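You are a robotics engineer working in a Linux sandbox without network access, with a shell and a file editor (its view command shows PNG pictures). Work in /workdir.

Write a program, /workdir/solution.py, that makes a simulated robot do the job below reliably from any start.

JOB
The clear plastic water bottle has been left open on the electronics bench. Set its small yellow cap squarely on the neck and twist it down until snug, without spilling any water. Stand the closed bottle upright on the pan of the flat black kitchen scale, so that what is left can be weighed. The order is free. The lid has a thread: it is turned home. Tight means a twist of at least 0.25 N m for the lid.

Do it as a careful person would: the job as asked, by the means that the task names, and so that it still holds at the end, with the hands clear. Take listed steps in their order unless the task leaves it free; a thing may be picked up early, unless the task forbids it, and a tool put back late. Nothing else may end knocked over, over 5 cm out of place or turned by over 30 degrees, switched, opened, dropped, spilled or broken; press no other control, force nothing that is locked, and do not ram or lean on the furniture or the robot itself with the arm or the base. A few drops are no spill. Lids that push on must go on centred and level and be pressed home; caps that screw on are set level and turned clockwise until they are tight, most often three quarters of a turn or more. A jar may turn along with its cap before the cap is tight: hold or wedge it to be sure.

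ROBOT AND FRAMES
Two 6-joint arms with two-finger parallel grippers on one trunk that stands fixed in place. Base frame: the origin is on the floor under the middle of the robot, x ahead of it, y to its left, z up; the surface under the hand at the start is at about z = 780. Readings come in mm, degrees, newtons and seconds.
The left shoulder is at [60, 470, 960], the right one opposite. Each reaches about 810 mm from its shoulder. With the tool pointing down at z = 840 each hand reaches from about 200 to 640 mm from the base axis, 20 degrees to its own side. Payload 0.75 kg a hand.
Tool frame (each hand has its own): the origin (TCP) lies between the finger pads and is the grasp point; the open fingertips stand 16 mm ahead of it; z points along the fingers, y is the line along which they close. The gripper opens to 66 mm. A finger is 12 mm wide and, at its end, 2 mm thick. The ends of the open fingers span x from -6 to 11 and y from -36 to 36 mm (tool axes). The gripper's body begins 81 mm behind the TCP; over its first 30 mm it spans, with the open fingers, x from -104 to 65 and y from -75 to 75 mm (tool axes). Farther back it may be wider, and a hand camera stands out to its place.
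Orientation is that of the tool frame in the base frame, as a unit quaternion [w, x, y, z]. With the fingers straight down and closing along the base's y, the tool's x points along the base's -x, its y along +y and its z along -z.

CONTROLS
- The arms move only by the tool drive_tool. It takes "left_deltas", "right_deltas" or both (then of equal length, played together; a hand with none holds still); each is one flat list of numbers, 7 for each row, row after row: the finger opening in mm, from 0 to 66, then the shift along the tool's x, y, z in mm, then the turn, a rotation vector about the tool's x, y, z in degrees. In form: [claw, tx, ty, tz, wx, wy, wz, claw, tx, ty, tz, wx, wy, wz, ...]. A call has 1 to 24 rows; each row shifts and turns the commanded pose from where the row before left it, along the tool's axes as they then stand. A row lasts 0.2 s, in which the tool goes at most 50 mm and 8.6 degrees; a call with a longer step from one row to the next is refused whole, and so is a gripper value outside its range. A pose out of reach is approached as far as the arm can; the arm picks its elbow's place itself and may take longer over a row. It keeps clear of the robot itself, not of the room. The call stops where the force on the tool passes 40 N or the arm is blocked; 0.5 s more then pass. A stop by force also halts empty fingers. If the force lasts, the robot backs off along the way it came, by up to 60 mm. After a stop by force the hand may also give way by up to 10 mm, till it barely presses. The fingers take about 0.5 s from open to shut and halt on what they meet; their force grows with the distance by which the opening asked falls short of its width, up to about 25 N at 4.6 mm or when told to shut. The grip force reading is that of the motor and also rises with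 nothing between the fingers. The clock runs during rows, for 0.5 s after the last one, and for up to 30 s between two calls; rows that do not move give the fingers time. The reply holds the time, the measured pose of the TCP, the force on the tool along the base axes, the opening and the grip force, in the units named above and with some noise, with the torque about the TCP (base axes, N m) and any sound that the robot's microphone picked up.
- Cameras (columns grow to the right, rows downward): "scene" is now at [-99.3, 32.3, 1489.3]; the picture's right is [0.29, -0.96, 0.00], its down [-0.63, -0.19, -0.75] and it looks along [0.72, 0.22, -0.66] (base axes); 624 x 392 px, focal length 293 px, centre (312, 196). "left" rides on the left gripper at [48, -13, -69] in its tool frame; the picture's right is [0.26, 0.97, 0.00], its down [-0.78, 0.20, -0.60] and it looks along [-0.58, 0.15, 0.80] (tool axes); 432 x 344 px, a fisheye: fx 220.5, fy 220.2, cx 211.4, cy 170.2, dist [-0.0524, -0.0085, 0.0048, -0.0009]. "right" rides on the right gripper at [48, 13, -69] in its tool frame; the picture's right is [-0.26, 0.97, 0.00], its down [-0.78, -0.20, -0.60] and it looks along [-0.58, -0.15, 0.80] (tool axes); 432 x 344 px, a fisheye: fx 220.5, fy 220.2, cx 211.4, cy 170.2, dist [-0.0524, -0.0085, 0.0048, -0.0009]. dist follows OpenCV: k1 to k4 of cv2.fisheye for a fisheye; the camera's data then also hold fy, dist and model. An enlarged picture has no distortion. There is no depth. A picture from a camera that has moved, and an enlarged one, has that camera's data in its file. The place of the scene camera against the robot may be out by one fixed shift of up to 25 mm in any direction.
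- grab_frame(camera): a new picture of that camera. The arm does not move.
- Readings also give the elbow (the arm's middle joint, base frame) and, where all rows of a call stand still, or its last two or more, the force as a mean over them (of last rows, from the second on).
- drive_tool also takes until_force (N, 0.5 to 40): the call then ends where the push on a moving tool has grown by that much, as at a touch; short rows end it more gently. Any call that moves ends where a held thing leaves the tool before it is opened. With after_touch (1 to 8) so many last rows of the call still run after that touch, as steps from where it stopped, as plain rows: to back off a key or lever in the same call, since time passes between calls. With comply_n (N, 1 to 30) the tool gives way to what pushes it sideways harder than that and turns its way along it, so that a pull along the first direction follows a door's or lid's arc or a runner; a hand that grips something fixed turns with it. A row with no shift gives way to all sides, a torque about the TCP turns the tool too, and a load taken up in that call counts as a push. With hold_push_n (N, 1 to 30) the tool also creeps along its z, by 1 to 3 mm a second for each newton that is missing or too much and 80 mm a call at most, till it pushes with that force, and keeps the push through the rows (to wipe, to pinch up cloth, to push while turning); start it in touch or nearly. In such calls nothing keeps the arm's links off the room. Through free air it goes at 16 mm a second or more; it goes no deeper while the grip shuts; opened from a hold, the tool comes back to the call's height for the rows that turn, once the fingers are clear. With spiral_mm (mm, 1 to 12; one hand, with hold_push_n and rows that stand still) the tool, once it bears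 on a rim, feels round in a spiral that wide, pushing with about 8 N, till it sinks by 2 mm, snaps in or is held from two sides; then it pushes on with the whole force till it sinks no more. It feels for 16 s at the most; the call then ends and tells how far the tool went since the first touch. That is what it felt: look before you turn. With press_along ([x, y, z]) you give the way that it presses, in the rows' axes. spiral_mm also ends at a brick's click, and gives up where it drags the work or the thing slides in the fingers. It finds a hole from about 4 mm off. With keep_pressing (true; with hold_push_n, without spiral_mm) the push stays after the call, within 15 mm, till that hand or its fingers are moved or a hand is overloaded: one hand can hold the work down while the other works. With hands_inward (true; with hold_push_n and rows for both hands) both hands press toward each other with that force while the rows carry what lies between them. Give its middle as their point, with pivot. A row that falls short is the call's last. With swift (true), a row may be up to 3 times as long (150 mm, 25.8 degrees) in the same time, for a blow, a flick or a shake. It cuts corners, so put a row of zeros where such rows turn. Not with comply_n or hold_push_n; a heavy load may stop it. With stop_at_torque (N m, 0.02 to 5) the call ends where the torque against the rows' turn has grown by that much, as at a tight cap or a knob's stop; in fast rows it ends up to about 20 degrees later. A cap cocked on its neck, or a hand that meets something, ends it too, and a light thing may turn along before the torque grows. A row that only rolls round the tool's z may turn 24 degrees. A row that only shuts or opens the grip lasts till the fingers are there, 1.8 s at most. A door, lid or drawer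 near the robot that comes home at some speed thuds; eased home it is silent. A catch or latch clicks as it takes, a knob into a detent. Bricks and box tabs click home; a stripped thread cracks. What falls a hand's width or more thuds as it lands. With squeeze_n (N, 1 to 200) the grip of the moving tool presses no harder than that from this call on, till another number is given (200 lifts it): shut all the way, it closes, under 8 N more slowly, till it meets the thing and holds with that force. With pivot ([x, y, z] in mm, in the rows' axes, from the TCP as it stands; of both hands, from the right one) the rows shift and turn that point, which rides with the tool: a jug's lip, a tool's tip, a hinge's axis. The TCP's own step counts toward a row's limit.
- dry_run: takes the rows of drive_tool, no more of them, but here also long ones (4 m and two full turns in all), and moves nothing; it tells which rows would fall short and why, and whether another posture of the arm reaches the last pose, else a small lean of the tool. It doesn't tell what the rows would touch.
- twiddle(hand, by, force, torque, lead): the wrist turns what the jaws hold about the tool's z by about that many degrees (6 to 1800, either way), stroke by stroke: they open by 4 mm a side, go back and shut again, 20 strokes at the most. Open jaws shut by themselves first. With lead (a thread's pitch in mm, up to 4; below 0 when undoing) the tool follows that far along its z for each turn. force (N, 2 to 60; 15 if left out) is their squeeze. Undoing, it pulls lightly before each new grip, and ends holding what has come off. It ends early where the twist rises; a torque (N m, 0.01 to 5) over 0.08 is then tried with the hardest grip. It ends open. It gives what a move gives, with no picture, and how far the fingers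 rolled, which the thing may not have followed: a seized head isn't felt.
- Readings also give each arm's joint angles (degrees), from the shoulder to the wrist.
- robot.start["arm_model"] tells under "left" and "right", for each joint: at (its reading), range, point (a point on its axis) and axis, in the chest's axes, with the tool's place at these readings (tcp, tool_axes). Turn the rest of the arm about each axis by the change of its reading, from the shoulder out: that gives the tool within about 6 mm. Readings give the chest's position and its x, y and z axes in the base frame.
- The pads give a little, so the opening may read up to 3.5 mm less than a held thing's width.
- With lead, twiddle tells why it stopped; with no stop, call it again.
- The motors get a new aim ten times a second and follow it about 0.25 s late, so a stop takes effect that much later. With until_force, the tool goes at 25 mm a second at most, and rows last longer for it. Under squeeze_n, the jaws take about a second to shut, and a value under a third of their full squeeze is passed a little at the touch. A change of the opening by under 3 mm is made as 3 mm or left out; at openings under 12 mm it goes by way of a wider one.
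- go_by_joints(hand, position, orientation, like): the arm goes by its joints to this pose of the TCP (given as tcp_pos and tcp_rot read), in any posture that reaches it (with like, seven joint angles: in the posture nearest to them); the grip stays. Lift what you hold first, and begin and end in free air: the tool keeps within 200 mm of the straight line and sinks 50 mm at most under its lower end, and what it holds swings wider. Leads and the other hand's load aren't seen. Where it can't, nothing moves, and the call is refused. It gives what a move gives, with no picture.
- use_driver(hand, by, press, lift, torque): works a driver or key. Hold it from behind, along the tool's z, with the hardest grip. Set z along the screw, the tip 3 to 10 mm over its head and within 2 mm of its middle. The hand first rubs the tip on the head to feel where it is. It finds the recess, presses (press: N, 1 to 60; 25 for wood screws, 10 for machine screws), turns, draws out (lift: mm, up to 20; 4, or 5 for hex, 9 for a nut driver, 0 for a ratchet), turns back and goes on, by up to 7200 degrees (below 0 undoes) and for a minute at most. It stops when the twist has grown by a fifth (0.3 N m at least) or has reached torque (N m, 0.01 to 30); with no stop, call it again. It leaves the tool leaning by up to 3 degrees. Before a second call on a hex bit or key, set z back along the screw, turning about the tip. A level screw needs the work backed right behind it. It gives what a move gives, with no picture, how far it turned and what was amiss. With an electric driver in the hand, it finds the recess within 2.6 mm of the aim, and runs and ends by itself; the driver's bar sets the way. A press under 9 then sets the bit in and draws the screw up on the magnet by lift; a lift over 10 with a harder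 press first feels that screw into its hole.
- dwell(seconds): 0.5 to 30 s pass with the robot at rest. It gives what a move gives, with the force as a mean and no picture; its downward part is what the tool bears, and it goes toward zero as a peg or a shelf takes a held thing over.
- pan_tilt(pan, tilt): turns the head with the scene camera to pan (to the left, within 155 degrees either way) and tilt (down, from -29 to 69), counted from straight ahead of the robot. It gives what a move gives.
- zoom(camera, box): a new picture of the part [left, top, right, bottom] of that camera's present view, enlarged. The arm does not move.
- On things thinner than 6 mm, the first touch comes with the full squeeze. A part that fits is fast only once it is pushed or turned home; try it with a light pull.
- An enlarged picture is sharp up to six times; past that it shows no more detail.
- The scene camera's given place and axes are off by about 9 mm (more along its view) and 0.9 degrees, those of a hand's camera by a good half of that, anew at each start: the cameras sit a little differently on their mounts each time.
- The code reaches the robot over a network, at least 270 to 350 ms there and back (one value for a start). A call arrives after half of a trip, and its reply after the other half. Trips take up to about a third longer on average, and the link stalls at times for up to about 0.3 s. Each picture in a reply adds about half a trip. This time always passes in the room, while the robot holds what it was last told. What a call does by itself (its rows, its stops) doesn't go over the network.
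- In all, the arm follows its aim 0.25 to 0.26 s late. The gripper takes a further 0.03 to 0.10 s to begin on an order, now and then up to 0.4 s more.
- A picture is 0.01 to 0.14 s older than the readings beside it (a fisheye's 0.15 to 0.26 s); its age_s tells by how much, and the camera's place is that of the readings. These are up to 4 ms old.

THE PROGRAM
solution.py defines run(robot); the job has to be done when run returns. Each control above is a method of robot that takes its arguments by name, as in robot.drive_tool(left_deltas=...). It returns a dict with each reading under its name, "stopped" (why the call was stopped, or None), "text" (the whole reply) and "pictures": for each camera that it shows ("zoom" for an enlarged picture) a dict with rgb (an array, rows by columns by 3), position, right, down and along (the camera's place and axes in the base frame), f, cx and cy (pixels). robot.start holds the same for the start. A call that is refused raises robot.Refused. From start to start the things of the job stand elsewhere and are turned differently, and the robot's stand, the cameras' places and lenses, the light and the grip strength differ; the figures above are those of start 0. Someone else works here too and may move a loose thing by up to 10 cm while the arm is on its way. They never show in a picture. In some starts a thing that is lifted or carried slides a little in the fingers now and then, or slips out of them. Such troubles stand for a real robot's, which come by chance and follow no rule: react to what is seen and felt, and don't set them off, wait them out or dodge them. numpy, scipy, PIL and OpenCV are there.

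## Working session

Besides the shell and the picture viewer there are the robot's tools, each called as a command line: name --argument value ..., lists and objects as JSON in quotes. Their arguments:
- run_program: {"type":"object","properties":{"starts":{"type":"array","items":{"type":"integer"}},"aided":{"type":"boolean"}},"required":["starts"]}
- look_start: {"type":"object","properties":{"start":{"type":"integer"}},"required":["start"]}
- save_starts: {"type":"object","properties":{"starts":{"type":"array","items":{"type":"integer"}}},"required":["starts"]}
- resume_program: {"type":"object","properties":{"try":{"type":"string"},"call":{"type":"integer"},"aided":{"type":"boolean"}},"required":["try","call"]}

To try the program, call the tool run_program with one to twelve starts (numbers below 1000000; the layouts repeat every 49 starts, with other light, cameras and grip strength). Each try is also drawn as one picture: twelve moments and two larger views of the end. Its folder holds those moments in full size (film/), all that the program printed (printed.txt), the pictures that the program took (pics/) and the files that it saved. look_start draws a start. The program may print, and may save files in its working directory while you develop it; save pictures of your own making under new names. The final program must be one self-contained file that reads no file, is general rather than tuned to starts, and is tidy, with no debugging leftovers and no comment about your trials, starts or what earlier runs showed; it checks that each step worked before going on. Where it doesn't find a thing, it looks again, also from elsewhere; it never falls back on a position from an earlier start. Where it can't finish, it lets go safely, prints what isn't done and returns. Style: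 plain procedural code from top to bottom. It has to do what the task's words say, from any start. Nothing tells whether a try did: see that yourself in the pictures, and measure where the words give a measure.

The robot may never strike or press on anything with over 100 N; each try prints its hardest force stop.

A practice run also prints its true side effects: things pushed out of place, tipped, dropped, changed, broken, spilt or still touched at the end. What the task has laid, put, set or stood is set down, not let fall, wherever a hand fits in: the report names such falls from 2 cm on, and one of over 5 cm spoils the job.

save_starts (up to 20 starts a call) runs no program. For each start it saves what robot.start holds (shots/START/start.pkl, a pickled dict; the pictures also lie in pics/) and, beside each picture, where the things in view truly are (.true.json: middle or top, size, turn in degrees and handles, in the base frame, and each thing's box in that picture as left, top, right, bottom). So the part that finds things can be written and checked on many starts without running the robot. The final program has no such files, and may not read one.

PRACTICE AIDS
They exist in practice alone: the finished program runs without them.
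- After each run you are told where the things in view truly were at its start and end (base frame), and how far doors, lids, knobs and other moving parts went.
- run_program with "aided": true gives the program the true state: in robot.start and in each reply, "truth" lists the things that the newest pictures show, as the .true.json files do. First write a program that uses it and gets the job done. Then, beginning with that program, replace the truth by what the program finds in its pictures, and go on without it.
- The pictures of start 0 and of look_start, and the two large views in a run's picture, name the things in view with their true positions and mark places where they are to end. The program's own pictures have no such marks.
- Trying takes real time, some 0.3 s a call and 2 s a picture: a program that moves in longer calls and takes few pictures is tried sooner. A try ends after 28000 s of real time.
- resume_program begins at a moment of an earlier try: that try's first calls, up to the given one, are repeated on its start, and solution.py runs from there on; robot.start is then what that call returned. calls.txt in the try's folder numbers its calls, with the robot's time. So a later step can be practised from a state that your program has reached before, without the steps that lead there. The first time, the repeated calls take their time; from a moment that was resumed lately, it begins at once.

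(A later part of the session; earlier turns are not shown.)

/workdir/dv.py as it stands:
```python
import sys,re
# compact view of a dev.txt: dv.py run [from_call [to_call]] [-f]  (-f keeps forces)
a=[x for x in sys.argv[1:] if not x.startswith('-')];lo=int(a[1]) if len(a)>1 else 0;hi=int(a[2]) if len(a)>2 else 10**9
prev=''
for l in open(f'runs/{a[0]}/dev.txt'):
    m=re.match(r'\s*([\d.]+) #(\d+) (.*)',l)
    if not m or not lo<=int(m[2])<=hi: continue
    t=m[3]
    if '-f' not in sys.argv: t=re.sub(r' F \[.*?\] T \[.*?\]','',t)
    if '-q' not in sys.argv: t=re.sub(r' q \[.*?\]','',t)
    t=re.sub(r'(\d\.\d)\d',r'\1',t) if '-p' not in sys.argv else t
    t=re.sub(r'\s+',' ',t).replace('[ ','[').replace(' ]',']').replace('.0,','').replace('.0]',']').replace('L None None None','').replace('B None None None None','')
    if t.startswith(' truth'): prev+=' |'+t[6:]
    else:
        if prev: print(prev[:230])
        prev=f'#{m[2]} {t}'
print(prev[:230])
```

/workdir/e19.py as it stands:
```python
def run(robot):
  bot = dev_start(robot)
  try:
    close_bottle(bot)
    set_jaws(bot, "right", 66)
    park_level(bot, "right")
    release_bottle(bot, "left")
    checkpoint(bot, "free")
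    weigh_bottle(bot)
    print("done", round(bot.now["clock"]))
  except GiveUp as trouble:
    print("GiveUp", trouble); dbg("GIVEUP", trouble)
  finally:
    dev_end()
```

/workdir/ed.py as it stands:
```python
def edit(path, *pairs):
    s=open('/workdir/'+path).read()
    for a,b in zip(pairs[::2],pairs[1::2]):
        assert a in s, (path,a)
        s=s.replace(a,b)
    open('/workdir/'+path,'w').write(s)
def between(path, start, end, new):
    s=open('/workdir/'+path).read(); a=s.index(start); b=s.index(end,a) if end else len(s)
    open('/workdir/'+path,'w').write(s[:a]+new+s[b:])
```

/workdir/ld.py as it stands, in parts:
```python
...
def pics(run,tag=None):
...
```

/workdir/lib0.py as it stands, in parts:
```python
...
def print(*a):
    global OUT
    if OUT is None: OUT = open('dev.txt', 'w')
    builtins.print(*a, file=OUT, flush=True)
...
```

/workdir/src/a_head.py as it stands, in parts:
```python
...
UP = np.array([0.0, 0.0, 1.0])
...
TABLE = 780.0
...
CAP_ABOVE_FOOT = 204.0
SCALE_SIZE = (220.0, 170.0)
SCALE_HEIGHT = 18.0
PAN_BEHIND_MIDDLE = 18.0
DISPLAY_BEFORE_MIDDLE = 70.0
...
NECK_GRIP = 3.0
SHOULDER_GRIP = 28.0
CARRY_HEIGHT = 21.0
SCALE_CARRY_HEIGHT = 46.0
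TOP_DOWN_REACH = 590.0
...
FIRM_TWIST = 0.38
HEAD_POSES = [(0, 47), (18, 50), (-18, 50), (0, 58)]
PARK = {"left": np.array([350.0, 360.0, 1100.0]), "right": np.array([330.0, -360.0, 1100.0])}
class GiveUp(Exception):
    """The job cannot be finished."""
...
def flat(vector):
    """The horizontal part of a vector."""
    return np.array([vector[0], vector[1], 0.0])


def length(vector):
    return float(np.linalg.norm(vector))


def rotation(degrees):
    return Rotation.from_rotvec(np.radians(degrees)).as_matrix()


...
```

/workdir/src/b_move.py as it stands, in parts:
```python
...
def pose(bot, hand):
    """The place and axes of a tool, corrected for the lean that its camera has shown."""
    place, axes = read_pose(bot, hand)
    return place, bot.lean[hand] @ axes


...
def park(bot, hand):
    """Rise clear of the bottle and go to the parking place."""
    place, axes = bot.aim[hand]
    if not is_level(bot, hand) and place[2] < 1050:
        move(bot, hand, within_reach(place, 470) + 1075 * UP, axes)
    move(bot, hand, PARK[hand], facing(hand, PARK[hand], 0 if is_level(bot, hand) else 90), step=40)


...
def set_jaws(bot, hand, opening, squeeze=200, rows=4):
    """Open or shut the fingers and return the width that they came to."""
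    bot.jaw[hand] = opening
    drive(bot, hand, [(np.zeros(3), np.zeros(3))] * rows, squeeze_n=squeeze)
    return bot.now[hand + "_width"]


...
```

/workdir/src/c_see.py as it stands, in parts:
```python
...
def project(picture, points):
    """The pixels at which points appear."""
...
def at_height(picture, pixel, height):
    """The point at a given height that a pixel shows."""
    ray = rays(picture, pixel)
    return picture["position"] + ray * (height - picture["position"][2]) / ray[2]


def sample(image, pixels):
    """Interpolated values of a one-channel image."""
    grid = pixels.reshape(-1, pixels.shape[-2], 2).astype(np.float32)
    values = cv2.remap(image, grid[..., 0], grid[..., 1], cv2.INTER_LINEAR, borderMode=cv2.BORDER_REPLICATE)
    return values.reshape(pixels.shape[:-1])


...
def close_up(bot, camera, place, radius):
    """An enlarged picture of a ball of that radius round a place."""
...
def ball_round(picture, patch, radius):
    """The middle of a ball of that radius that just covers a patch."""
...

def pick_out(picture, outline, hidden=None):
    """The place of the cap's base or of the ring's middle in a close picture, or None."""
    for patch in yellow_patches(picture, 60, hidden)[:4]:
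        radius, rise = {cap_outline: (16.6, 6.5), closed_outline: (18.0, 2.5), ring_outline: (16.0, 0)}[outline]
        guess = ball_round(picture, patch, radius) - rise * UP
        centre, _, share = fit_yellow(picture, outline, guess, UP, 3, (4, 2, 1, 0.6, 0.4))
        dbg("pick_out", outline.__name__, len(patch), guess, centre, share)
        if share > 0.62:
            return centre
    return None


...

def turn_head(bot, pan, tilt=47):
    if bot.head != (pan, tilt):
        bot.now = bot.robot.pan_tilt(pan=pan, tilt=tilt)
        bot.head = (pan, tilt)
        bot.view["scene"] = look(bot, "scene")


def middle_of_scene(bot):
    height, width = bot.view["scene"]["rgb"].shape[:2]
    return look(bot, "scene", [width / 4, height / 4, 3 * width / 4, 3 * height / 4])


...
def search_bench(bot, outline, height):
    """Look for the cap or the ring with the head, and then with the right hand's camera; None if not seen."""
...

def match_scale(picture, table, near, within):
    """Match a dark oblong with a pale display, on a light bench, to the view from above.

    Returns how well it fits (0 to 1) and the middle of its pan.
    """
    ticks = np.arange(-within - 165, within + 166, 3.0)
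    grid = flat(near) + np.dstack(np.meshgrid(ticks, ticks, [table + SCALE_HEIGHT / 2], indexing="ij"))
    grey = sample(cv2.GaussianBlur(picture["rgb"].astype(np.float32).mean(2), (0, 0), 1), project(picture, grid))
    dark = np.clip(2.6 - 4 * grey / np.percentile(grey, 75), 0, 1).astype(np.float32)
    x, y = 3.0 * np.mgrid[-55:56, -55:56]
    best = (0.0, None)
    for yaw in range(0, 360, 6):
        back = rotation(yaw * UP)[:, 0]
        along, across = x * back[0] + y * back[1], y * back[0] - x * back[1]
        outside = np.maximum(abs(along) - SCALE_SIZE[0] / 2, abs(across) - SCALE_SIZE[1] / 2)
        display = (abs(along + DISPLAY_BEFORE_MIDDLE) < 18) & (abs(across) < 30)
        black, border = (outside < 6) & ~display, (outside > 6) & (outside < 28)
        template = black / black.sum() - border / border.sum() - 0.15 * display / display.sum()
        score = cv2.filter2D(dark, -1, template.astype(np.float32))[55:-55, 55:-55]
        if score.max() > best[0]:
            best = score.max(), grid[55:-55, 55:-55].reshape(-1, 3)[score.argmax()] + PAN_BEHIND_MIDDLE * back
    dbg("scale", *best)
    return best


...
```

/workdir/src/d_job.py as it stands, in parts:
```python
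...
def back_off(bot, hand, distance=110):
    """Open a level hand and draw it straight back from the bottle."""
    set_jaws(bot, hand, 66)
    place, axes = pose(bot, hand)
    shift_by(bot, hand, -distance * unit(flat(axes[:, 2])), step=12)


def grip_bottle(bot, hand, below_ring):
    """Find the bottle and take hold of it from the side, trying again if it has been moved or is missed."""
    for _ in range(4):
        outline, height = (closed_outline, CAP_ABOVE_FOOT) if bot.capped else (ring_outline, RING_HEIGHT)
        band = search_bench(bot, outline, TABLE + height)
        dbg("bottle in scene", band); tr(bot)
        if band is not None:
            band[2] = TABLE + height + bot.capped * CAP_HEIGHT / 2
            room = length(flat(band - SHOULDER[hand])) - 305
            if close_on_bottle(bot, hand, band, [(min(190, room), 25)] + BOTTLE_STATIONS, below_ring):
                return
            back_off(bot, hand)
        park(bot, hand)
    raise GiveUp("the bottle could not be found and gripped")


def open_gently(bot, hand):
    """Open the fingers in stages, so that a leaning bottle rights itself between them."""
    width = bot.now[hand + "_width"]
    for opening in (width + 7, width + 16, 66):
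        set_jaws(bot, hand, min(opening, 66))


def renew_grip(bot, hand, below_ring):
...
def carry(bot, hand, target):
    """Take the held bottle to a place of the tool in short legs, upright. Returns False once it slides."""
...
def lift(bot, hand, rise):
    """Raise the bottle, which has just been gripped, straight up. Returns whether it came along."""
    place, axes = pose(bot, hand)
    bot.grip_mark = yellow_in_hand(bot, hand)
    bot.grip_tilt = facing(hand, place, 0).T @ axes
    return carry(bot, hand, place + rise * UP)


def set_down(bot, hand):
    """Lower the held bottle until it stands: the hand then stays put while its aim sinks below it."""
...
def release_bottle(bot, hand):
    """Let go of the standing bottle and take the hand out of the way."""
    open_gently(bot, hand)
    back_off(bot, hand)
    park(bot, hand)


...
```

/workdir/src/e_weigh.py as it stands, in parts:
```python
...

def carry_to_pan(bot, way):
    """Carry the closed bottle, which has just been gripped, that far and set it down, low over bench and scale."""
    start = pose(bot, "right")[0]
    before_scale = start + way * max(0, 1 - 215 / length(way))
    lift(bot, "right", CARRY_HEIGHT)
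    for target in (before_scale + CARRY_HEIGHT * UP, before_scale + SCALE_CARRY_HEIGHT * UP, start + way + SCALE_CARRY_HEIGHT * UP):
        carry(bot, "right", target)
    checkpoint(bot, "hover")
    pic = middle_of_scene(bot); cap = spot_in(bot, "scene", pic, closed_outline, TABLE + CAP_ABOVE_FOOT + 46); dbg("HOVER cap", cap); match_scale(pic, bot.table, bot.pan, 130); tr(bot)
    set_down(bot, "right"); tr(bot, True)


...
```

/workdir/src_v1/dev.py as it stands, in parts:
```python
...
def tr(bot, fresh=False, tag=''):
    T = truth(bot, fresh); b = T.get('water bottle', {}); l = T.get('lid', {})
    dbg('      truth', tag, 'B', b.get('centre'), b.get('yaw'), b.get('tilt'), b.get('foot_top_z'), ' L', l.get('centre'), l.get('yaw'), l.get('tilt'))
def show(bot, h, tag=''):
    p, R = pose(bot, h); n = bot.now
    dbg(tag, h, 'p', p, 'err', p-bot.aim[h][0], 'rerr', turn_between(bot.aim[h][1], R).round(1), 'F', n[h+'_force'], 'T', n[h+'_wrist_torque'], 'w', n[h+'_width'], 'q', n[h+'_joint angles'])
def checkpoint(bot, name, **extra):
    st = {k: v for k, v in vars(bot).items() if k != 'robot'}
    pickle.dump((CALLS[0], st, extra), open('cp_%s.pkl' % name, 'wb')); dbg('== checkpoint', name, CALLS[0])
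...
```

View /workdir/view/m.png

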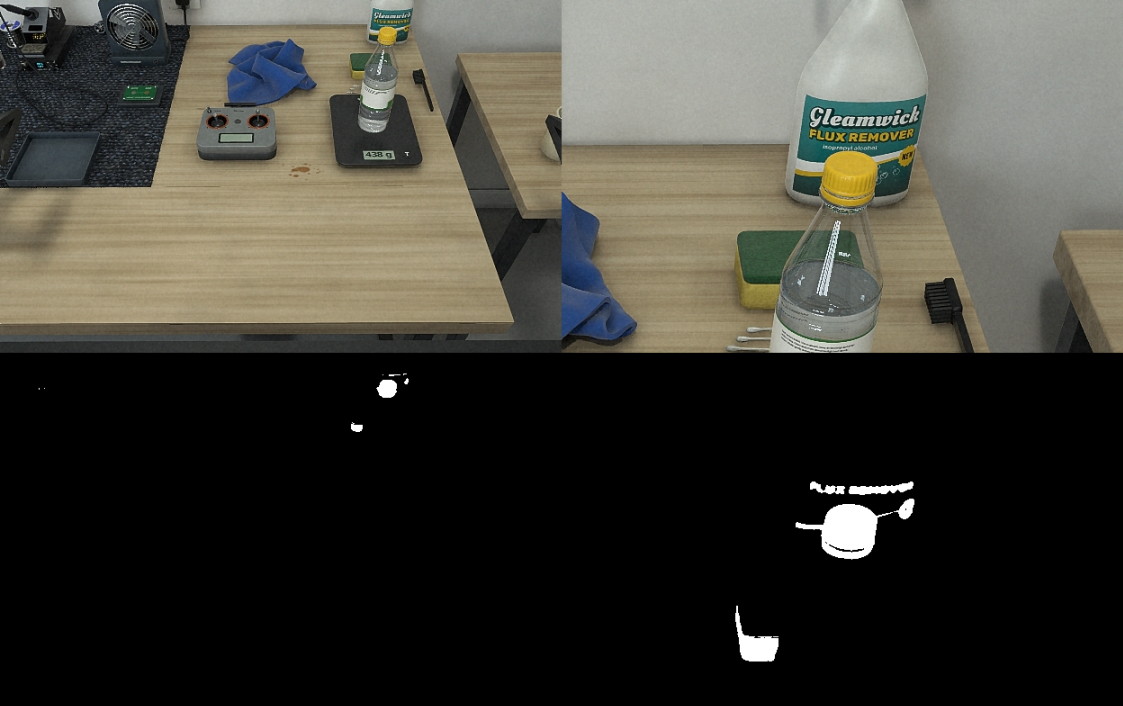

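```bash
cd /workdir && python3 - <<'E'
exec(open('ed.py').read())
edit('src/a_head.py','HEAD_POSES = [(0, 47), (18, 50), (-18, 50), (0, 58)]','HEAD_POSES = [(0, 44), (-12, 36), (18, 48), (-18, 52), (0, 58)]',
'SHOULDER_GRIP = 28.0\n','CLOSED_GRIP = 7.0\nSHOULDER_GRIP = 28.0\n','SCALE_CARRY_HEIGHT = 46.0','SCALE_CARRY_HEIGHT = 47.0')
edit('src/c_see.py','''def pick_out(''','''def solid_core(patch):
    """A patch without the thin streaks of background that join it."""
    corner = patch.min(0) - 4
    mask = np.zeros((np.ptp(patch, axis=0) + 9).astype(int), np.uint8)
    mask[tuple((patch - corner).astype(int).T)] = 1
    mask = cv2.morphologyEx(mask, cv2.MORPH_CLOSE, np.ones((5, 5), np.uint8))
    size = 2 * int(0.55 * cv2.distanceTransform(mask, cv2.DIST_L2, 3).max()) + 1
    disc = cv2.getStructuringElement(cv2.MORPH_ELLIPSE, (size, size))
    return np.argwhere(cv2.morphologyEx(mask, cv2.MORPH_OPEN, disc)) + corner


def pick_out(''','''ball_round(picture, patch, radius) - rise * UP''','''ball_round(picture, patch if outline is ring_outline else solid_core(patch), radius) - rise * UP''',
'def turn_head(bot, pan, tilt=47):','def turn_head(bot, pan, tilt):')
between('src/c_see.py','def match_scale','','''def match_scale(picture, near, within, yaws):
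    """Match a dark oblong with a pale display, on a light bench, to the view from above round a place.

    Returns how well it fits (0 to 1), the middle of its pan and its yaw.
    """
    ticks = np.arange(-within - 165, within + 166, 3.0)
    grid = near + np.dstack(np.meshgrid(ticks, ticks, [0.0], indexing="ij"))
    grey = sample(cv2.GaussianBlur(picture["rgb"].astype(np.float32).mean(2), (0, 0), 1), project(picture, grid))
    dark = np.clip(2.6 - 4 * grey / np.percentile(grey, 75), 0, 1).astype(np.float32)
    x, y = 3.0 * np.mgrid[-55:56, -55:56]
    matches = []
    for yaw in yaws:
        back = rotation(yaw * UP)[:, 0]
        along, across = x * back[0] + y * back[1], y * back[0] - x * back[1]
        outside = np.maximum(abs(along) - SCALE_SIZE[0] / 2, abs(across) - SCALE_SIZE[1] / 2)
        display = (abs(along + DISPLAY_BEFORE_MIDDLE) < 18) & (abs(across) < 30)
        black, border = (outside < 6) & ~display, (outside > 6) & (outside < 28)
        template = black / black.sum() - border / border.sum() - 0.15 * display / display.sum()
        score = cv2.filter2D(dark, -1, template.astype(np.float32))[55:-55, 55:-55]
        middle = grid[55:-55, 55:-55].reshape(-1, 3)[score.argmax()]
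        matches.append((score.max(), middle + PAN_BEHIND_MIDDLE * back, yaw))
    dbg("scale", *max(matches, key=lambda match: match[0]))
    return max(matches, key=lambda match: match[0])


def find_scale(bot, bench):
    """The middle of the scale's pan and its yaw as the head sees them, given the height at which it sees the bench."""
    for pan, tilt in HEAD_POSES:
        turn_head(bot, pan, tilt)
        picture = middle_of_scene(bot)
        middle = at_height(picture, np.array([picture["cx"], picture["cy"]]), bench + SCALE_HEIGHT / 2)
        score, place, yaw = match_scale(picture, middle, 380, range(0, 360, 6))
        if score > 0.62:
            return place, yaw
    raise GiveUp("the scale could not be found")


def follow_scale(bot, place, yaw):
    """Look at the scale again, which the bottle may partly hide. Returns its pan's middle and its yaw."""
    picture = close_up(bot, "scene", place, 230)
    score, new_place, new_yaw = match_scale(picture, place, 135, range(yaw - 48, yaw + 49, 6))
    return (new_place, new_yaw) if score > 0.45 and length(new_place - place) > 14 else (place, yaw)
''')
edit('src/d_job.py','''        set_jaws(bot, hand, min(opening, 66))
''','''        set_jaws(bot, hand, min(opening, 66))
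        if bot.capped: show(bot, hand, "open"); tr(bot, True)
''','''    back_off(bot, hand)
    park(bot, hand)


# ----''','''    back_off(bot, hand); tr(bot, True)
    park(bot, hand)


# ----''')
between('src/e_weigh.py','def carry_to_pan','','''def find_closed_bottle(bot):
    """The base of the cap on the closed bottle as the head sees it."""
    base = search_bench(bot, closed_outline, TABLE + CAP_ABOVE_FOOT)
    if base is None:
        raise GiveUp("the closed bottle could not be found")
    return base


def weigh_bottle(bot):
    """Stand the closed bottle on the pan with the right hand, and check from the head that it is there.

    Bottle and scale are compared as the head sees them; `offset` leads from there to the right hand's readings.
    """
    base = find_closed_bottle(bot)
    pan, yaw = find_scale(bot, base[2] - CAP_ABOVE_FOOT)
    offset = np.zeros(3)
    for _ in range(6):
        grip_bottle(bot, "right", CLOSED_GRIP)
        start = pose(bot, "right")[0]
        seen = pick_out(close_up(bot, "scene", start + 10 * UP, 40), closed_outline)
        if seen is not None:
            offset = start - seen
        dbg("OFFSET", offset, seen)
        lift(bot, "right", 28)
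        for _ in range(4):
            target = pan
            arrived = carry(bot, "right", flat(target + offset) + (start[2] + SCALE_CARRY_HEIGHT) * UP)
            pan, yaw = follow_scale(bot, pan, yaw)
            if arrived and pan is target or bot.now["right_width"] < 18:
                break
        checkpoint(bot, "hover")
        set_down(bot, "right"); tr(bot, True)
        end = pose(bot, "right")[0]
        release_bottle(bot, "right")
        base = find_closed_bottle(bot)
        pan, yaw = follow_scale(bot, pan, yaw)
        dbg("CHECK", base, pan, "off", flat(base - pan)); tr(bot)
        if length(flat(base - pan)) < 28:
            return
        if length(flat(end - base)) < 60:
            offset = end - base
    raise GiveUp("the bottle could not be stood on the pan")


''')
E
python3 - <<'E'
exec(open('/workdir/ld.py').read())
def dbg(*a): print('   ',*a)
P=[p for p in pics('031_start3') if p['log']['cam']=='scene' and p['log']['call'] in (273,318,338,342,347)]
for p in P: print(p['log']['call'],pick_out(p,closed_outline) is not None)
for p in pics('031_start3'):
    if p['log']['call'] in (317,337): match_scale(p,np.array([704.3,-200.6,784.6]),135,range(-48,49,6))
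E
cd /workdir; ./mk.sh e19.py
```

```text
    pick_out closed_outline 5435 [ 362.35 -136.63  982.69] [ 361.16 -136.5   982.71] 0.7111111111111111
273 True
    pick_out closed_outline 2116 [ 793.59 -225.7   986.13] [ 698.72 -201.19 1033.62] 0.5111111111111111
    pick_out closed_outline 651 [ 935.55 -195.97  758.03] [ 219.98  -71.12 1260.43] 0.0
    pick_out closed_outline 169 [1535.99 -353.58  511.82] [1535.99 -353.58  511.82] 0.0
    pick_out closed_outline 108 [3504.74 -777.05 -532.68] [3542.18 -782.73 -556.45] 0.4111111111111111
318 False
    pick_out closed_outline 3284 [ 704.53 -198.78  996.9 ] [ 708.77 -199.57  995.03] 0.9333333333333333
338 True
    pick_out closed_outline 4805 [ 704.75 -201.14  999.6 ] [ 707.76 -201.8   998.54] 0.9222222222222223
342 True
    pick_out closed_outline 3584 [ 711.78 -196.76  991.45] [ 713.18 -197.2   991.33] 0.9
347 True
    scale 0.6661586 [ 701.3 -203.6  784.6] 0
    scale 0.66248363 [ 701.3 -200.6  784.6] 0
```

run_program --starts '[1,2,4,5,6,8,9,10,11,24,25,37]' --aided true

```text
start 1: the program ran to its end; ended at 605 s after 464 calls; force stops 0; side effects: none; picture: runs/032_start1/film.png
truly, at the start (base frame, mm): water bottle middle [373.0, -65.0, 886.0], turned 104.0 degrees; kitchen scale pan top [675.0, -140.0, 798.0], turned -90.0 degrees; lid middle [450.0, -100.0, 786.0], turned -90.0 degrees; kitchen scale tare button middle [571.0, -195.0, 799.0], slid to -0.0 (shut 0.0, open 2.0)
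truly, at the end (base frame, mm): water bottle middle [666.0, -132.0, 904.0], turned 75.0 degrees; propeller tray middle [577.0, 500.0, 789.0], turned -90.0 degrees; lid middle [666.0, -132.0, 1008.0], turned -10.0 degrees; kitchen scale tare button middle [571.0, -195.0, 799.0], slid to -0.0 (shut 0.0, open 2.0); throttle stick middle [641.0, 182.0, 840.0], turned to -0.0 degrees (shut 0.0, open 48.0)
truly, parts that move: kitchen scale tare button slides from 0 (shut) to 2 (open) mm: -0 at the start, -0 to -0 on the way, -0 at the end; throttle stick turns from 0 (shut) to 48 (open) degrees: -0 at the start, -0 to -0 on the way, -0 at the end; pitch stick turns from 0 (shut) to 24 (open) degrees: -0 at the start, -0 to -0 on the way, -0 at the end; radio power key slides from 0 (shut) to 2 (open) mm: -0 at the start, -0 to -0 on the way, -0 at the end; arming switch turns from 0 (shut) to 40 (open) degrees: -0 at the start, -0 to -0 on the way, -0 at the end; flux remover spray trigger turns from 0 (shut) to 20 (open) degrees: -0 at the start, -0 to -0 on the way, -0 at the end
done 603

start 2: the program ran to its end; ended at 650 s after 512 calls; force stops 0; side effects: none; picture: runs/032_start2/film.png
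truly, at the start (base frame, mm): water bottle middle [451.0, -53.0, 886.0], turned 20.0 degrees; kitchen scale pan top [675.0, -190.0, 798.0], turned -90.0 degrees; lid middle [450.0, -150.0, 786.0], turned -90.0 degrees
truly, at the end (base frame, mm): water bottle middle [652.0, -183.0, 904.0], turned -12.0 degrees; kitchen scale pan top [675.0, -190.0, 798.0], turned -90.0 degrees; lid middle [652.0, -183.0, 1008.0], turned 0.0 degrees; kitchen scale tare button middle [571.0, -245.0, 799.0], slid to -0.0 (shut 0.0, open 2.0); propeller tray middle [577.0, 450.0, 789.0], turned -90.0 degrees
truly, parts that move: kitchen scale tare button slides from 0 (shut) to 2 (open) mm: -0 at the start, -0 to -0 on the way, -0 at the end; throttle stick turns from 0 (shut) to 48 (open) degrees: -0 at the start, -0 to -0 on the way, -0 at the end; pitch stick turns from 0 (shut) to 24 (open) degrees: -0 at the start, -0 to -0 on the way, -0 at the end; radio power key slides from 0 (shut) to 2 (open) mm: -0 at the start, -0 to -0 on the way, -0 at the end; arming switch turns from 0 (shut) to 40 (open) degrees: -0 at the start, -0 to -0 on the way, -0 at the end; flux remover spray trigger turns from 0 (shut) to 20 (open) degrees: -0 at the start, -0 to -0 on the way, -0 at the end
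done 648

start 4: the program ran to its end; ended at 554 s after 405 calls; force stops 0; side effects: none; picture: runs/032_start4/film.png
truly, at the start (base frame, mm): water bottle middle [429.0, -42.0, 886.0], turned 28.0 degrees; kitchen scale pan top [675.0, -190.0, 798.0], turned -90.0 degrees; lid middle [450.0, -150.0, 786.0], turned -90.0 degrees
truly, at the end (base frame, mm): water bottle middle [674.0, -190.0, 904.0], turned -13.0 degrees; kitchen scale pan top [675.0, -190.0, 798.0], turned -90.0 degrees; lid middle [674.0, -190.0, 1008.0], turned -4.0 degrees; propeller tray middle [577.0, 450.0, 789.0], turned -90.0 degrees; kitchen scale tare button middle [571.0, -245.0, 799.0], slid to -0.0 (shut 0.0, open 2.0); throttle stick middle [641.0, 132.0, 840.0], turned to -0.0 degrees (shut 0.0, open 48.0)
truly, parts that move: kitchen scale tare button slides from 0 (shut) to 2 (open) mm: -0 at the start, -0 to -0 on the way, -0 at the end; throttle stick turns from 0 (shut) to 48 (open) degrees: -0 at the start, -0 to -0 on the way, -0 at the end; pitch stick turns from 0 (shut) to 24 (open) degrees: -0 at the start, -0 to -0 on the way, -0 at the end; radio power key slides from 0 (shut) to 2 (open) mm: -0 at the start, -0 to -0 on the way, -0 at the end; arming switch turns from 0 (shut) to 40 (open) degrees: -0 at the start, -0 to -0 on the way, -0 at the end; flux remover spray trigger turns from 0 (shut) to 20 (open) degrees: -0 at the start, -0 to -0 on the way, -0 at the end
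done 552

start 5: the program ran to its end; ended at 656 s after 489 calls; force stops 1, the hardest at 40 N; side effects: none; picture: runs/032_start5/film.png
truly, at the start (base frame, mm): water bottle middle [362.0, -21.0, 886.0], turned 92.0 degrees; kitchen scale pan top [675.0, -140.0, 798.0], turned -90.0 degrees; lid middle [450.0, -100.0, 786.0], turned -90.0 degrees
truly, at the end (base frame, mm): water bottle middle [684.0, -140.0, 904.0], turned 48.0 degrees; kitchen scale pan top [675.0, -140.0, 798.0], turned -90.0 degrees; propeller tray middle [577.0, 500.0, 789.0], turned -90.0 degrees; kitchen scale tare button middle [571.0, -195.0, 799.0], slid to -0.0 (shut 0.0, open 2.0); lid middle [684.0, -140.0, 1008.0], turned -117.0 degrees; throttle stick middle [641.0, 182.0, 840.0], turned to -0.0 degrees (shut 0.0, open 48.0)
truly, parts that move: kitchen scale tare button slides from 0 (shut) to 2 (open) mm: -0 at the start, -0 to -0 on the way, -0 at the end; throttle stick turns from 0 (shut) to 48 (open) degrees: -0 at the start, -0 to -0 on the way, -0 at the end; pitch stick turns from 0 (shut) to 24 (open) degrees: -0 at the start, -0 to -0 on the way, -0 at the end; radio power key slides from 0 (shut) to 2 (open) mm: -0 at the start, -0 to -0 on the way, -0 at the end; arming switch turns from 0 (shut) to 40 (open) degrees: -0 at the start, -0 to -0 on the way, -0 at the end; flux remover spray trigger turns from 0 (shut) to 20 (open) degrees: -0 at the start, -0 to -0 on the way, -0 at the end
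GiveUp the closed bottle could not be found

start 6: the program ran to its end; ended at 589 s after 443 calls; force stops 0; side effects: none; picture: runs/032_start6/film.png
truly, at the start (base frame, mm): water bottle middle [403.0, -13.0, 886.0], turned -150.0 degrees; kitchen scale pan top [675.0, -190.0, 798.0], turned -90.0 degrees; lid middle [450.0, -150.0, 786.0], turned -90.0 degrees
truly, at the end (base frame, mm): water bottle middle [662.0, -182.0, 904.0], turned 163.0 degrees; kitchen scale pan top [675.0, -190.0, 798.0], turned -90.0 degrees; lid middle [662.0, -182.0, 1008.0], turned -103.0 degrees; propeller tray middle [577.0, 450.0, 789.0], turned -90.0 degrees; kitchen scale tare button middle [571.0, -245.0, 799.0], slid to -0.0 (shut 0.0, open 2.0); throttle stick middle [641.0, 132.0, 840.0], turned to -0.0 degrees (shut 0.0, open 48.0)
truly, parts that move: kitchen scale tare button slides from 0 (shut) to 2 (open) mm: -0 at the start, -0 to -0 on the way, -0 at the end; throttle stick turns from 0 (shut) to 48 (open) degrees: -0 at the start, -0 to -0 on the way, -0 at the end; pitch stick turns from 0 (shut) to 24 (open) degrees: -0 at the start, -0 to -0 on the way, -0 at the end; radio power key slides from 0 (shut) to 2 (open) mm: -0 at the start, -0 to -0 on the way, -0 at the end; arming switch turns from 0 (shut) to 40 (open) degrees: -0 at the start, -0 to -0 on the way, -0 at the end; flux remover spray trigger turns from 0 (shut) to 20 (open) degrees: -0 at the start, -0 to -0 on the way, -0 at the end
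done 588

start 8: the program ran to its end; ended at 485 s after 369 calls; force stops 0; side effects: none; picture: runs/032_start8/film.png
truly, at the start (base frame, mm): water bottle middle [379.0, -68.0, 886.0], turned -21.0 degrees; kitchen scale pan top [675.0, -140.0, 798.0], turned -90.0 degrees; lid middle [450.0, -100.0, 786.0], turned -90.0 degrees
truly, at the end (base frame, mm): water bottle middle [668.0, -130.0, 904.0], turned -26.0 degrees; kitchen scale pan top [675.0, -140.0, 798.0], turned -90.0 degrees; propeller tray middle [577.0, 500.0, 789.0], turned -90.0 degrees; lid middle [668.0, -130.0, 1008.0], turned 15.0 degrees; kitchen scale tare button middle [571.0, -195.0, 799.0], slid to -0.0 (shut 0.0, open 2.0); throttle stick middle [641.0, 182.0, 840.0], turned to -0.0 degrees (shut 0.0, open 48.0); arming switch middle [676.0, 201.0, 832.0], turned to -0.0 degrees (shut 0.0, open 40.0)
truly, parts that move: kitchen scale tare button slides from 0 (shut) to 2 (open) mm: -0 at the start, -0 to -0 on the way, -0 at the end; throttle stick turns from 0 (shut) to 48 (open) degrees: -0 at the start, -0 to -0 on the way, -0 at the end; pitch stick turns from 0 (shut) to 24 (open) degrees: -0 at the start, -0 to -0 on the way, -0 at the end; radio power key slides from 0 (shut) to 2 (open) mm: -0 at the start, -0 to -0 on the way, -0 at the end; arming switch turns from 0 (shut) to 40 (open) degrees: -0 at the start, -0 to -0 on the way, -0 at the end; flux remover spray trigger turns from 0 (shut) to 20 (open) degrees: -0 at the start, -0 to -0 on the way, -0 at the end
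done 484

start 9: the program ran to its end; ended at 1336 s after 1029 calls; force stops 0; side effects: none; picture: runs/032_start9/film.png
truly, at the start (base frame, mm): water bottle middle [386.0, 25.0, 886.0], turned 132.0 degrees; kitchen scale pan top [675.0, -140.0, 798.0], turned -90.0 degrees; lid middle [450.0, -100.0, 786.0], turned -90.0 degrees
truly, at the end (base frame, mm): water bottle middle [684.0, -132.0, 904.0], turned 107.0 degrees; kitchen scale pan top [675.0, -140.0, 798.0], turned -90.0 degrees; propeller tray middle [577.0, 500.0, 789.0], turned -90.0 degrees; kitchen scale tare button middle [571.0, -195.0, 799.0], slid to -0.0 (shut 0.0, open 2.0); throttle stick middle [641.0, 182.0, 840.0], turned to -0.0 degrees (shut 0.0, open 48.0); lid middle [684.0, -132.0, 1008.0], turned 1.0 degrees; arming switch middle [676.0, 201.0, 832.0], turned to -0.0 degrees (shut 0.0, open 40.0)
truly, parts that move: kitchen scale tare button slides from 0 (shut) to 2 (open) mm: -0 at the start, -0 to -0 on the way, -0 at the end; throttle stick turns from 0 (shut) to 48 (open) degrees: -0 at the start, -0 to -0 on the way, -0 at the end; arming switch turns from 0 (shut) to 40 (open) degrees: -0 at the start, -0 to -0 on the way, -0 at the end; pitch stick turns from 0 (shut) to 24 (open) degrees: -0 at the start, -0 to -0 on the way, -0 at the end; radio power key slides from 0 (shut) to 2 (open) mm: -0 at the start, -0 to -0 on the way, -0 at the end; flux remover spray trigger turns from 0 (shut) to 20 (open) degrees: -0 at the start, -0 to -0 on the way, -0 at the end
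done 1334

start 10: the program ran to its end; ended at 773 s after 585 calls; force stops 1, the hardest at 40 N; side effects: bottle tipped; bottle was dropped, not set down; picture: runs/032_start10/film.png
truly, at the start (base frame, mm): water bottle middle [487.0, 17.0, 886.0], turned 136.0 degrees; kitchen scale pan top [675.0, -140.0, 798.0], turned -90.0 degrees; lid middle [450.0, -100.0, 786.0], turned -90.0 degrees
truly, at the end (base frame, mm): water bottle middle [578.0, 30.0, 811.0], turned -125.0 degrees; kitchen scale pan top [675.0, -140.0, 798.0], turned -90.0 degrees; propeller tray middle [577.0, 500.0, 789.0], turned -90.0 degrees; lid middle [494.0, 91.0, 810.0], turned 54.0 degrees; throttle stick middle [641.0, 182.0, 840.0], turned to -0.0 degrees (shut 0.0, open 48.0); arming switch middle [676.0, 202.0, 832.0], turned to -0.0 degrees (shut 0.0, open 40.0)
truly, parts that move: kitchen scale tare button slides from 0 (shut) to 2 (open) mm: -0 at the start, -0 to -0 on the way, -0 at the end; throttle stick turns from 0 (shut) to 48 (open) degrees: -0 at the start, -0 to -0 on the way, -0 at the end; arming switch turns from 0 (shut) to 40 (open) degrees: -0 at the start, -0 to -0 on the way, -0 at the end; pitch stick turns from 0 (shut) to 24 (open) degrees: -0 at the start, -0 to -0 on the way, -0 at the end; radio power key slides from 0 (shut) to 2 (open) mm: -0 at the start, -0 to -0 on the way, -0 at the end; flux remover spray trigger turns from 0 (shut) to 20 (open) degrees: -0 at the start, -0 to -0 on the way, -0 at the end
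GiveUp the closed bottle could not be found

start 11: the program ran to its end; ended at 691 s after 528 calls; force stops 1, the hardest at 40 N; side effects: none; picture: runs/032_start11/film.png
truly, at the start (base frame, mm): water bottle middle [497.0, 96.0, 886.0], turned 67.0 degrees; kitchen scale pan top [675.0, -140.0, 798.0], turned -90.0 degrees; lid middle [450.0, -100.0, 786.0], turned -90.0 degrees; propeller tray middle [577.0, 500.0, 789.0], turned -90.0 degrees
truly, at the end (base frame, mm): water bottle middle [667.0, -138.0, 904.0], turned 51.0 degrees; kitchen scale pan top [675.0, -140.0, 798.0], turned -90.0 degrees; propeller tray middle [577.0, 500.0, 789.0], turned -90.0 degrees; lid middle [667.0, -138.0, 1008.0], turned 21.0 degrees; kitchen scale tare button middle [571.0, -195.0, 799.0], slid to -0.0 (shut 0.0, open 2.0); throttle stick middle [641.0, 182.0, 840.0], turned to -0.0 degrees (shut 0.0, open 48.0); arming switch middle [676.0, 201.0, 832.0], turned to -0.0 degrees (shut 0.0, open 40.0)
truly, parts that move: kitchen scale tare button slides from 0 (shut) to 2 (open) mm: -0 at the start, -0 to -0 on the way, -0 at the end; throttle stick turns from 0 (shut) to 48 (open) degrees: -0 at the start, -0 to -0 on the way, -0 at the end; arming switch turns from 0 (shut) to 40 (open) degrees: -0 at the start, -0 to -0 on the way, -0 at the end; radio power key slides from 0 (shut) to 2 (open) mm: -0 at the start, -0 to -0 on the way, -0 at the end; pitch stick turns from 0 (shut) to 24 (open) degrees: -0 at the start, -0 to -0 on the way, -0 at the end; flux remover spray trigger turns from 0 (shut) to 20 (open) degrees: -0 at the start, -0 to -0 on the way, -0 at the end
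done 690

start 24: the program ran to its end; ended at 498 s after 371 calls; force stops 0; side effects: none; picture: runs/032_start24/film.png
truly, at the start (base frame, mm): water bottle middle [497.0, 53.0, 886.0], turned -121.0 degrees; kitchen scale pan top [675.0, -90.0, 798.0], turned -90.0 degrees; lid middle [450.0, -50.0, 786.0], turned -90.0 degrees; propeller tray middle [577.0, 550.0, 789.0], turned -90.0 degrees
truly, at the end (base frame, mm): water bottle middle [683.0, -79.0, 904.0], turned -161.0 degrees; kitchen scale pan top [675.0, -90.0, 798.0], turned -90.0 degrees; throttle stick middle [641.0, 232.0, 840.0], turned to -0.0 degrees (shut 0.0, open 48.0); arming switch middle [676.0, 251.0, 832.0], turned to -0.0 degrees (shut 0.0, open 40.0); kitchen scale tare button middle [571.0, -145.0, 799.0], slid to -0.0 (shut 0.0, open 2.0); propeller tray middle [577.0, 550.0, 789.0], turned -90.0 degrees
truly, parts that move: throttle stick turns from 0 (shut) to 48 (open) degrees: -0 at the start, -0 to -0 on the way, -0 at the end; kitchen scale tare button slides from 0 (shut) to 2 (open) mm: -0 at the start, -0 to -0 on the way, -0 at the end; arming switch turns from 0 (shut) to 40 (open) degrees: -0 at the start, -0 to -0 on the way, -0 at the end; pitch stick turns from 0 (shut) to 24 (open) degrees: -0 at the start, -0 to -0 on the way, -0 at the end; radio power key slides from 0 (shut) to 2 (open) mm: -0 at the start, -0 to -0 on the way, -0 at the end; flux remover spray trigger turns from 0 (shut) to 20 (open) degrees: -0 at the start, -0 to -0 on the way, -0 at the end
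done 496

start 25: the program ran to its end; ended at 782 s after 623 calls; force stops 5, the hardest at 40 N; side effects: none; picture: runs/032_start25/film.png
truly, at the start (base frame, mm): water bottle middle [447.0, 30.0, 886.0], turned -103.0 degrees; kitchen scale pan top [675.0, -90.0, 798.0], turned -90.0 degrees; lid middle [450.0, -50.0, 786.0], turned -90.0 degrees
truly, at the end (base frame, mm): water bottle middle [673.0, -87.0, 904.0], turned -164.0 degrees; kitchen scale pan top [675.0, -90.0, 798.0], turned -90.0 degrees; throttle stick middle [641.0, 232.0, 840.0], turned to -0.0 degrees (shut 0.0, open 48.0); arming switch middle [676.0, 251.0, 832.0], turned to -0.0 degrees (shut 0.0, open 40.0); radio power key middle [649.0, 190.0, 820.0], slid to -0.0 (shut 0.0, open 2.0); propeller tray middle [577.0, 550.0, 789.0], turned -90.0 degrees; kitchen scale tare button middle [571.0, -145.0, 799.0], slid to -0.0 (shut 0.0, open 2.0); pitch stick middle [649.0, 148.0, 842.0], turned to -0.0 degrees (shut 0.0, open 24.0); radio transmitter middle [649.0, 190.0, 800.0], turned -90.0 degrees; lid middle [673.0, -87.0, 1008.0], turned -29.0 degrees
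truly, parts that move: throttle stick turns from 0 (shut) to 48 (open) degrees: -0 at the start, -0 to -0 on the way, -0 at the end; kitchen scale tare button slides from 0 (shut) to 2 (open) mm: -0 at the start, -0 to -0 on the way, -0 at the end; pitch stick turns from 0 (shut) to 24 (open) degrees: -0 at the start, -0 to -0 on the way, -0 at the end; arming switch turns from 0 (shut) to 40 (open) degrees: -0 at the start, -0 to -0 on the way, -0 at the end; radio power key slides from 0 (shut) to 2 (open) mm: -0 at the start, -0 to -0 on the way, -0 at the end; flux remover spray trigger turns from 0 (shut) to 20 (open) degrees: -0 at the start, -0 to -0 on the way, -0 at the end
done 780

start 37: the program ran to its end; ended at 515 s after 387 calls; force stops 0; side effects: none; picture: runs/032_start37/film.png
truly, at the start (base frame, mm): water bottle middle [476.0, -26.0, 886.0], turned -83.0 degrees; kitchen scale pan top [675.0, -140.0, 798.0], turned -90.0 degrees; lid middle [450.0, -100.0, 786.0], turned -90.0 degrees
truly, at the end (base frame, mm): water bottle middle [673.0, -128.0, 904.0], turned -123.0 degrees; kitchen scale pan top [675.0, -140.0, 798.0], turned -90.0 degrees; kitchen scale tare button middle [571.0, -195.0, 799.0], slid to -0.0 (shut 0.0, open 2.0); propeller tray middle [577.0, 500.0, 789.0], turned -90.0 degrees; lid middle [673.0, -128.0, 1008.0], turned 5.0 degrees; throttle stick middle [641.0, 182.0, 840.0], turned to -0.0 degrees (shut 0.0, open 48.0)
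truly, parts that move: kitchen scale tare button slides from 0 (shut) to 2 (open) mm: -0 at the start, -0 to -0 on the way, -0 at the end; throttle stick turns from 0 (shut) to 48 (open) degrees: -0 at the start, -0 to -0 on the way, -0 at the end; pitch stick turns from 0 (shut) to 24 (open) degrees: -0 at the start, -0 to -0 on the way, -0 at the end; radio power key slides from 0 (shut) to 2 (open) mm: -0 at the start, -0 to -0 on the way, -0 at the end; arming switch turns from 0 (shut) to 40 (open) degrees: -0 at the start, -0 to -0 on the way, -0 at the end; flux remover spray trigger turns from 0 (shut) to 20 (open) degrees: -0 at the start, -0 to -0 on the way, -0 at the end
done 513
```

```bash
cd /workdir; n=$(grep "checkpoint free" runs/032_start10/dev.txt | awk '{print $NF}'); python3 dv.py 032_start10 $n | grep -v "pick_out\|band\|lower\|station" | cut -c1-215 | head -50
```

```text
#323 == checkpoint free 323
#326 scale 0.7 [700.4 -130.5 777.6] 0
#328 bottle in scene [380.1 -112.7 972.9] | B [363 -123 886] 121.0 0 [780 993] L [363 -123 990] 18.0 0
#330 seen [385.5 -136.7 987.1] [5.4 -23.9 -3.3]
#332 seen [380.2 -138.3 985.4] [-5.3 -1.6 -1.6]
#334 seen [379.7 -136.7 986.5] [-0.5 1.6 1]
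#336 seen [378.1 -135.8 986.6] [-1.6 0.9 0.1]
#341 at bottle right p [377.8 -135.5 969.4] err [0.1 0.6 -1.3] rerr [-0.1 0.2 0.1] w 65.7
#343 gripped right p [377.1 -135.5 968.] err [-0.5 0.6 -2.7] rerr [-0.3 0.1 0.3] w 28.1 | B [363 -124 887] 122.0 0 [780 993] L [363 -124 990] 18.0 0
#345 OFFSET [-4.8 -21.9 -3] [381.9 -113.5 971]
#347 carry right p [377.4 -136.6 968.2] err [-0.2 -0.4 -14.5] rerr [-1.2 1.4 0.2] w 27.7 | B [363 -124 887] 121.0 0 [780 993] L [363 -125 990] 18.0 0
#349 carry right p [377.2 -136.6 968.2] err [-0.1 -1.5 -26.5] rerr [-2.7 2.5 -0.1] w 27.7 | B [363 -125 887] 121.0 0 [780 993] L [363 -125 990] 18.0 0
#351 carry right p [375.9 -135.2 977.2] err [-1.3 -1.2 -29.5] rerr [-3.3 2.6 0.3] w 27.7 | B [363 -123 896] 122.0 1 [789 1003] L [361 -124 999] 19.0 1
#353 carry right p [377.5 -136.7 989.3] err [-0.9 -2.4 -29.4] rerr [-2.9 2.4 -0.2] w 27.7 | B [365 -122 903] 121.0 2 [795 1011] L [362 -126 1007] 18.0 2
#355 carry right p [377.2 -133.9 995.7] err [-0.8 -0.8 -29.7] rerr [-3.2 2.3 0.2] w 27.4 | B [351 -119 890] 121.0 6 [780 1001] L [361 -125 993] 19.0 7
#357  >> drive_tool ['stopped in row 6 (right hand): the held thing left the tool; the commanded pose is now the measured one']
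#357 carry right p [403.4 -134.5 1019.2] err [0. 0. 0.] rerr [0. 0. 0.] w 0.0
#358 scale 0.6 [703.4 -133.5 777.6] 0
#358 == checkpoint hover 358 | B [356 -88 887] 77.0 0 [780 993] L [356 -88 990] -26.0 0
#360 open right p [403.4 -134.5 1018.4] err [0. 0. -0.8] rerr [-0.2 0.2 -0.1] w 6.1 | B [357 -89 886] 77.0 0 [780 993] L [357 -89 990] -26.0 0
#362 open right p [403.2 -134.6 1019.] err [-0.2 -0.1 -0.2] rerr [-0. 0.1 -0.2] w 16.0 | B [357 -89 886] 77.0 0 [780 993] L [357 -89 990] -26.0 0
#364 open right p [403.4 -134.7 1018.2] err [0. -0.2 -1.] rerr [-0.2 0.2 -0.1] w 66.1 | B [357 -89 886] 77.0 0 [780 993] L [357 -89 990] -26.0 0 | B [357 -89 886] 77.0 0 [780 993] L [357 -89 990] -26.0 0
#372 scale 0.7 [700.4 -130.5 777.6] 0
#372 CHECK [373.4 -76.5 973.3] [700.4 -130.5 777.6] off [-327.0 54.0 0.] | B [357 -89 886] 77.0 0 [780 993] L [357 -89 990] -26.0 0
#374 bottle in scene [374.2 -76.6 972.4] | B [357 -89 886] 77.0 0 [780 993] L [357 -89 990] -26.0 0
#377 seen [380.9 -101.5 987.2] [6.7 -24.8 -3.2]
#379 seen [375.9 -102.1 985.5] [-5.0 -0.5 -1.7]
#381 seen [374.7 -101.0 986.5] [-1.2 1.1 1]
#383 seen [372.6 -100.4 986.5] [-2.1 0.6 -0]
#385 at bottle right p [372.1 -99.4 969.2] err [-1.6 0.1 3.2] rerr [0.1 -0.2 0.2] w 66.1
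#387 gripped right p [373.1 -99.5 968.1] err [-0.6 0.0 2.1] rerr [-0.1 -0. -0.1] w 28.1 | B [357 -89 887] 77.0 0 [780 993] L [358 -89 990] -26.0 0
#389 OFFSET [-4.5 -21.9 -2] [377.6 -77.5 970.1]
#391 carry right p [373. -99.3 968.] err [-0.7 0.2 -9.9] rerr [-0.7 0.7 0.] w 28.1 | B [357 -89 887] 77.0 0 [780 993] L [358 -89 990] -26.0 0
#393 carry right p [372.4 -99.5 969.8] err [-1.4 0.2 -20.1] rerr [-2.2 2. 0.3] w 28.1 | B [356 -89 888] 77.0 1 [781 995] L [358 -90 992] -26.0 1
#395 carry right p [373.4 -100.3 978.8] err [-1.1 -0.5 -23.1] rerr [-2.6 2.1 0.1] w 28.1 | B [358 -89 897] 77.0 1 [790 1004] L [358 -91 1000] -26.0 1
#397 carry right p [372.9 -100.9 990.1] err [-1.3 -1.9 -23.8] rerr [-2.6 2.2 0.1] w 28.1 | B [359 -88 909] 77.0 2 [801 1016] L [358 -91 1012] -26.0 2
#399 carry right p [373.4 -100.1 995.9] err [-1.0 -2.5 -24] rerr [-2.8 2.2 0.1] w 28.1 | B [359 -87 914] 77.0 2 [807 1022] L [358 -91 1018] -26.0 2
#401 carry right p [398.9 -102.4 1011.4] err [-3.2 -0.3 -20.5] rerr [-1.9 1.7 0.5] w 27.7 | B [386 -88 930] 75.0 3 [822 1038] L [384 -93 1033] -28.0 3
#403 carry right p [426.1 -108. 1025.8] err [-3.6 -1.3 -9.8] rerr [-1. 1. 0.2] w 27.7 | B [414 -93 944] 72.0 3 [835 1053] L [411 -99 1047] -31.0 3
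#405 carry right p [453.5 -112.7 1019.6] err [-3.8 -1.4 -5.3] rerr [-0.8 0.9 0.1] w 27.7 | B [441 -98 938] 70.0 3 [830 1046] L [439 -102 1041] -33.0 3
#407 carry right p [480.5 -116.9 1013.4] err [-4.4 -1.1 -7] rerr [-0.8 0.9 0.2] w 27.7 | B [468 -102 931] 68.0 2 [824 1039] L [467 -106 1035] -36.0 2
#409 carry right p [509.8 -122.2 1014.9] err [-2.8 -1.8 -7.2] rerr [-0.8 1. 0.2] w 27.7 | B [498 -108 933] 65.0 2 [825 1040] L [496 -111 1036] -38.0 2
#411 carry right p [536.4 -125.4 1015.1] err [-3.8 -0.5 -7.2] rerr [-0.6 1.1 0.3] w 27.7 | B [525 -111 933] 63.0 2 [825 1041] L [523 -114 1036] -40.0 2
#413 carry right p [563.5 -130.5 1014.7] err [-4.3 -0.9 -7.6] rerr [-0.7 1.3 0.2] w 27.7 | B [552 -116 933] 61.0 2 [825 1040] L [550 -118 1037] -42.0 2
#415 carry right p [591.9 -134.4 1014.] err [-3.5 -0.2 -8.7] rerr [-0.6 1.4 0.1] w 27.7 | B [581 -119 932] 59.0 2 [825 1040] L [579 -122 1036] -44.0 2
#417 carry right p [618.4 -140.5 1012.5] err [-4.6 -1.5 -11.3] rerr [-0.8 1.7 0.2] w 27.7 | B [608 -125 931] 58.0 1 [823 1038] L [606 -128 1034] -46.0 1
#419 carry right p [647.1 -144.8 1016.1] err [-3.6 -1.5 -10.3] rerr [-0.8 1.6 0.1] w 27.7 | B [637 -130 934] 56.0 2 [827 1042] L [635 -132 1038] -47.0 2
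#421 carry right p [675.5 -147.8 1013.4] err [-2.8 -0.1 -12] rerr [-0.6 1.6 0.3] w 27.7 | B [666 -133 932] 54.0 2 [824 1039] L [664 -135 1035] -49.0 2
#423 carry right p [696.2 -151.4 1013.6] err [-2.6 1.0 -13.5] rerr [-0.5 1.7 0.2] w 27.7 | B [687 -137 932] 53.0 2 [824 1040] L [685 -139 1036] -50.0 2
#425 scale 0.6 [694.4 -133.5 777.6] 0
```

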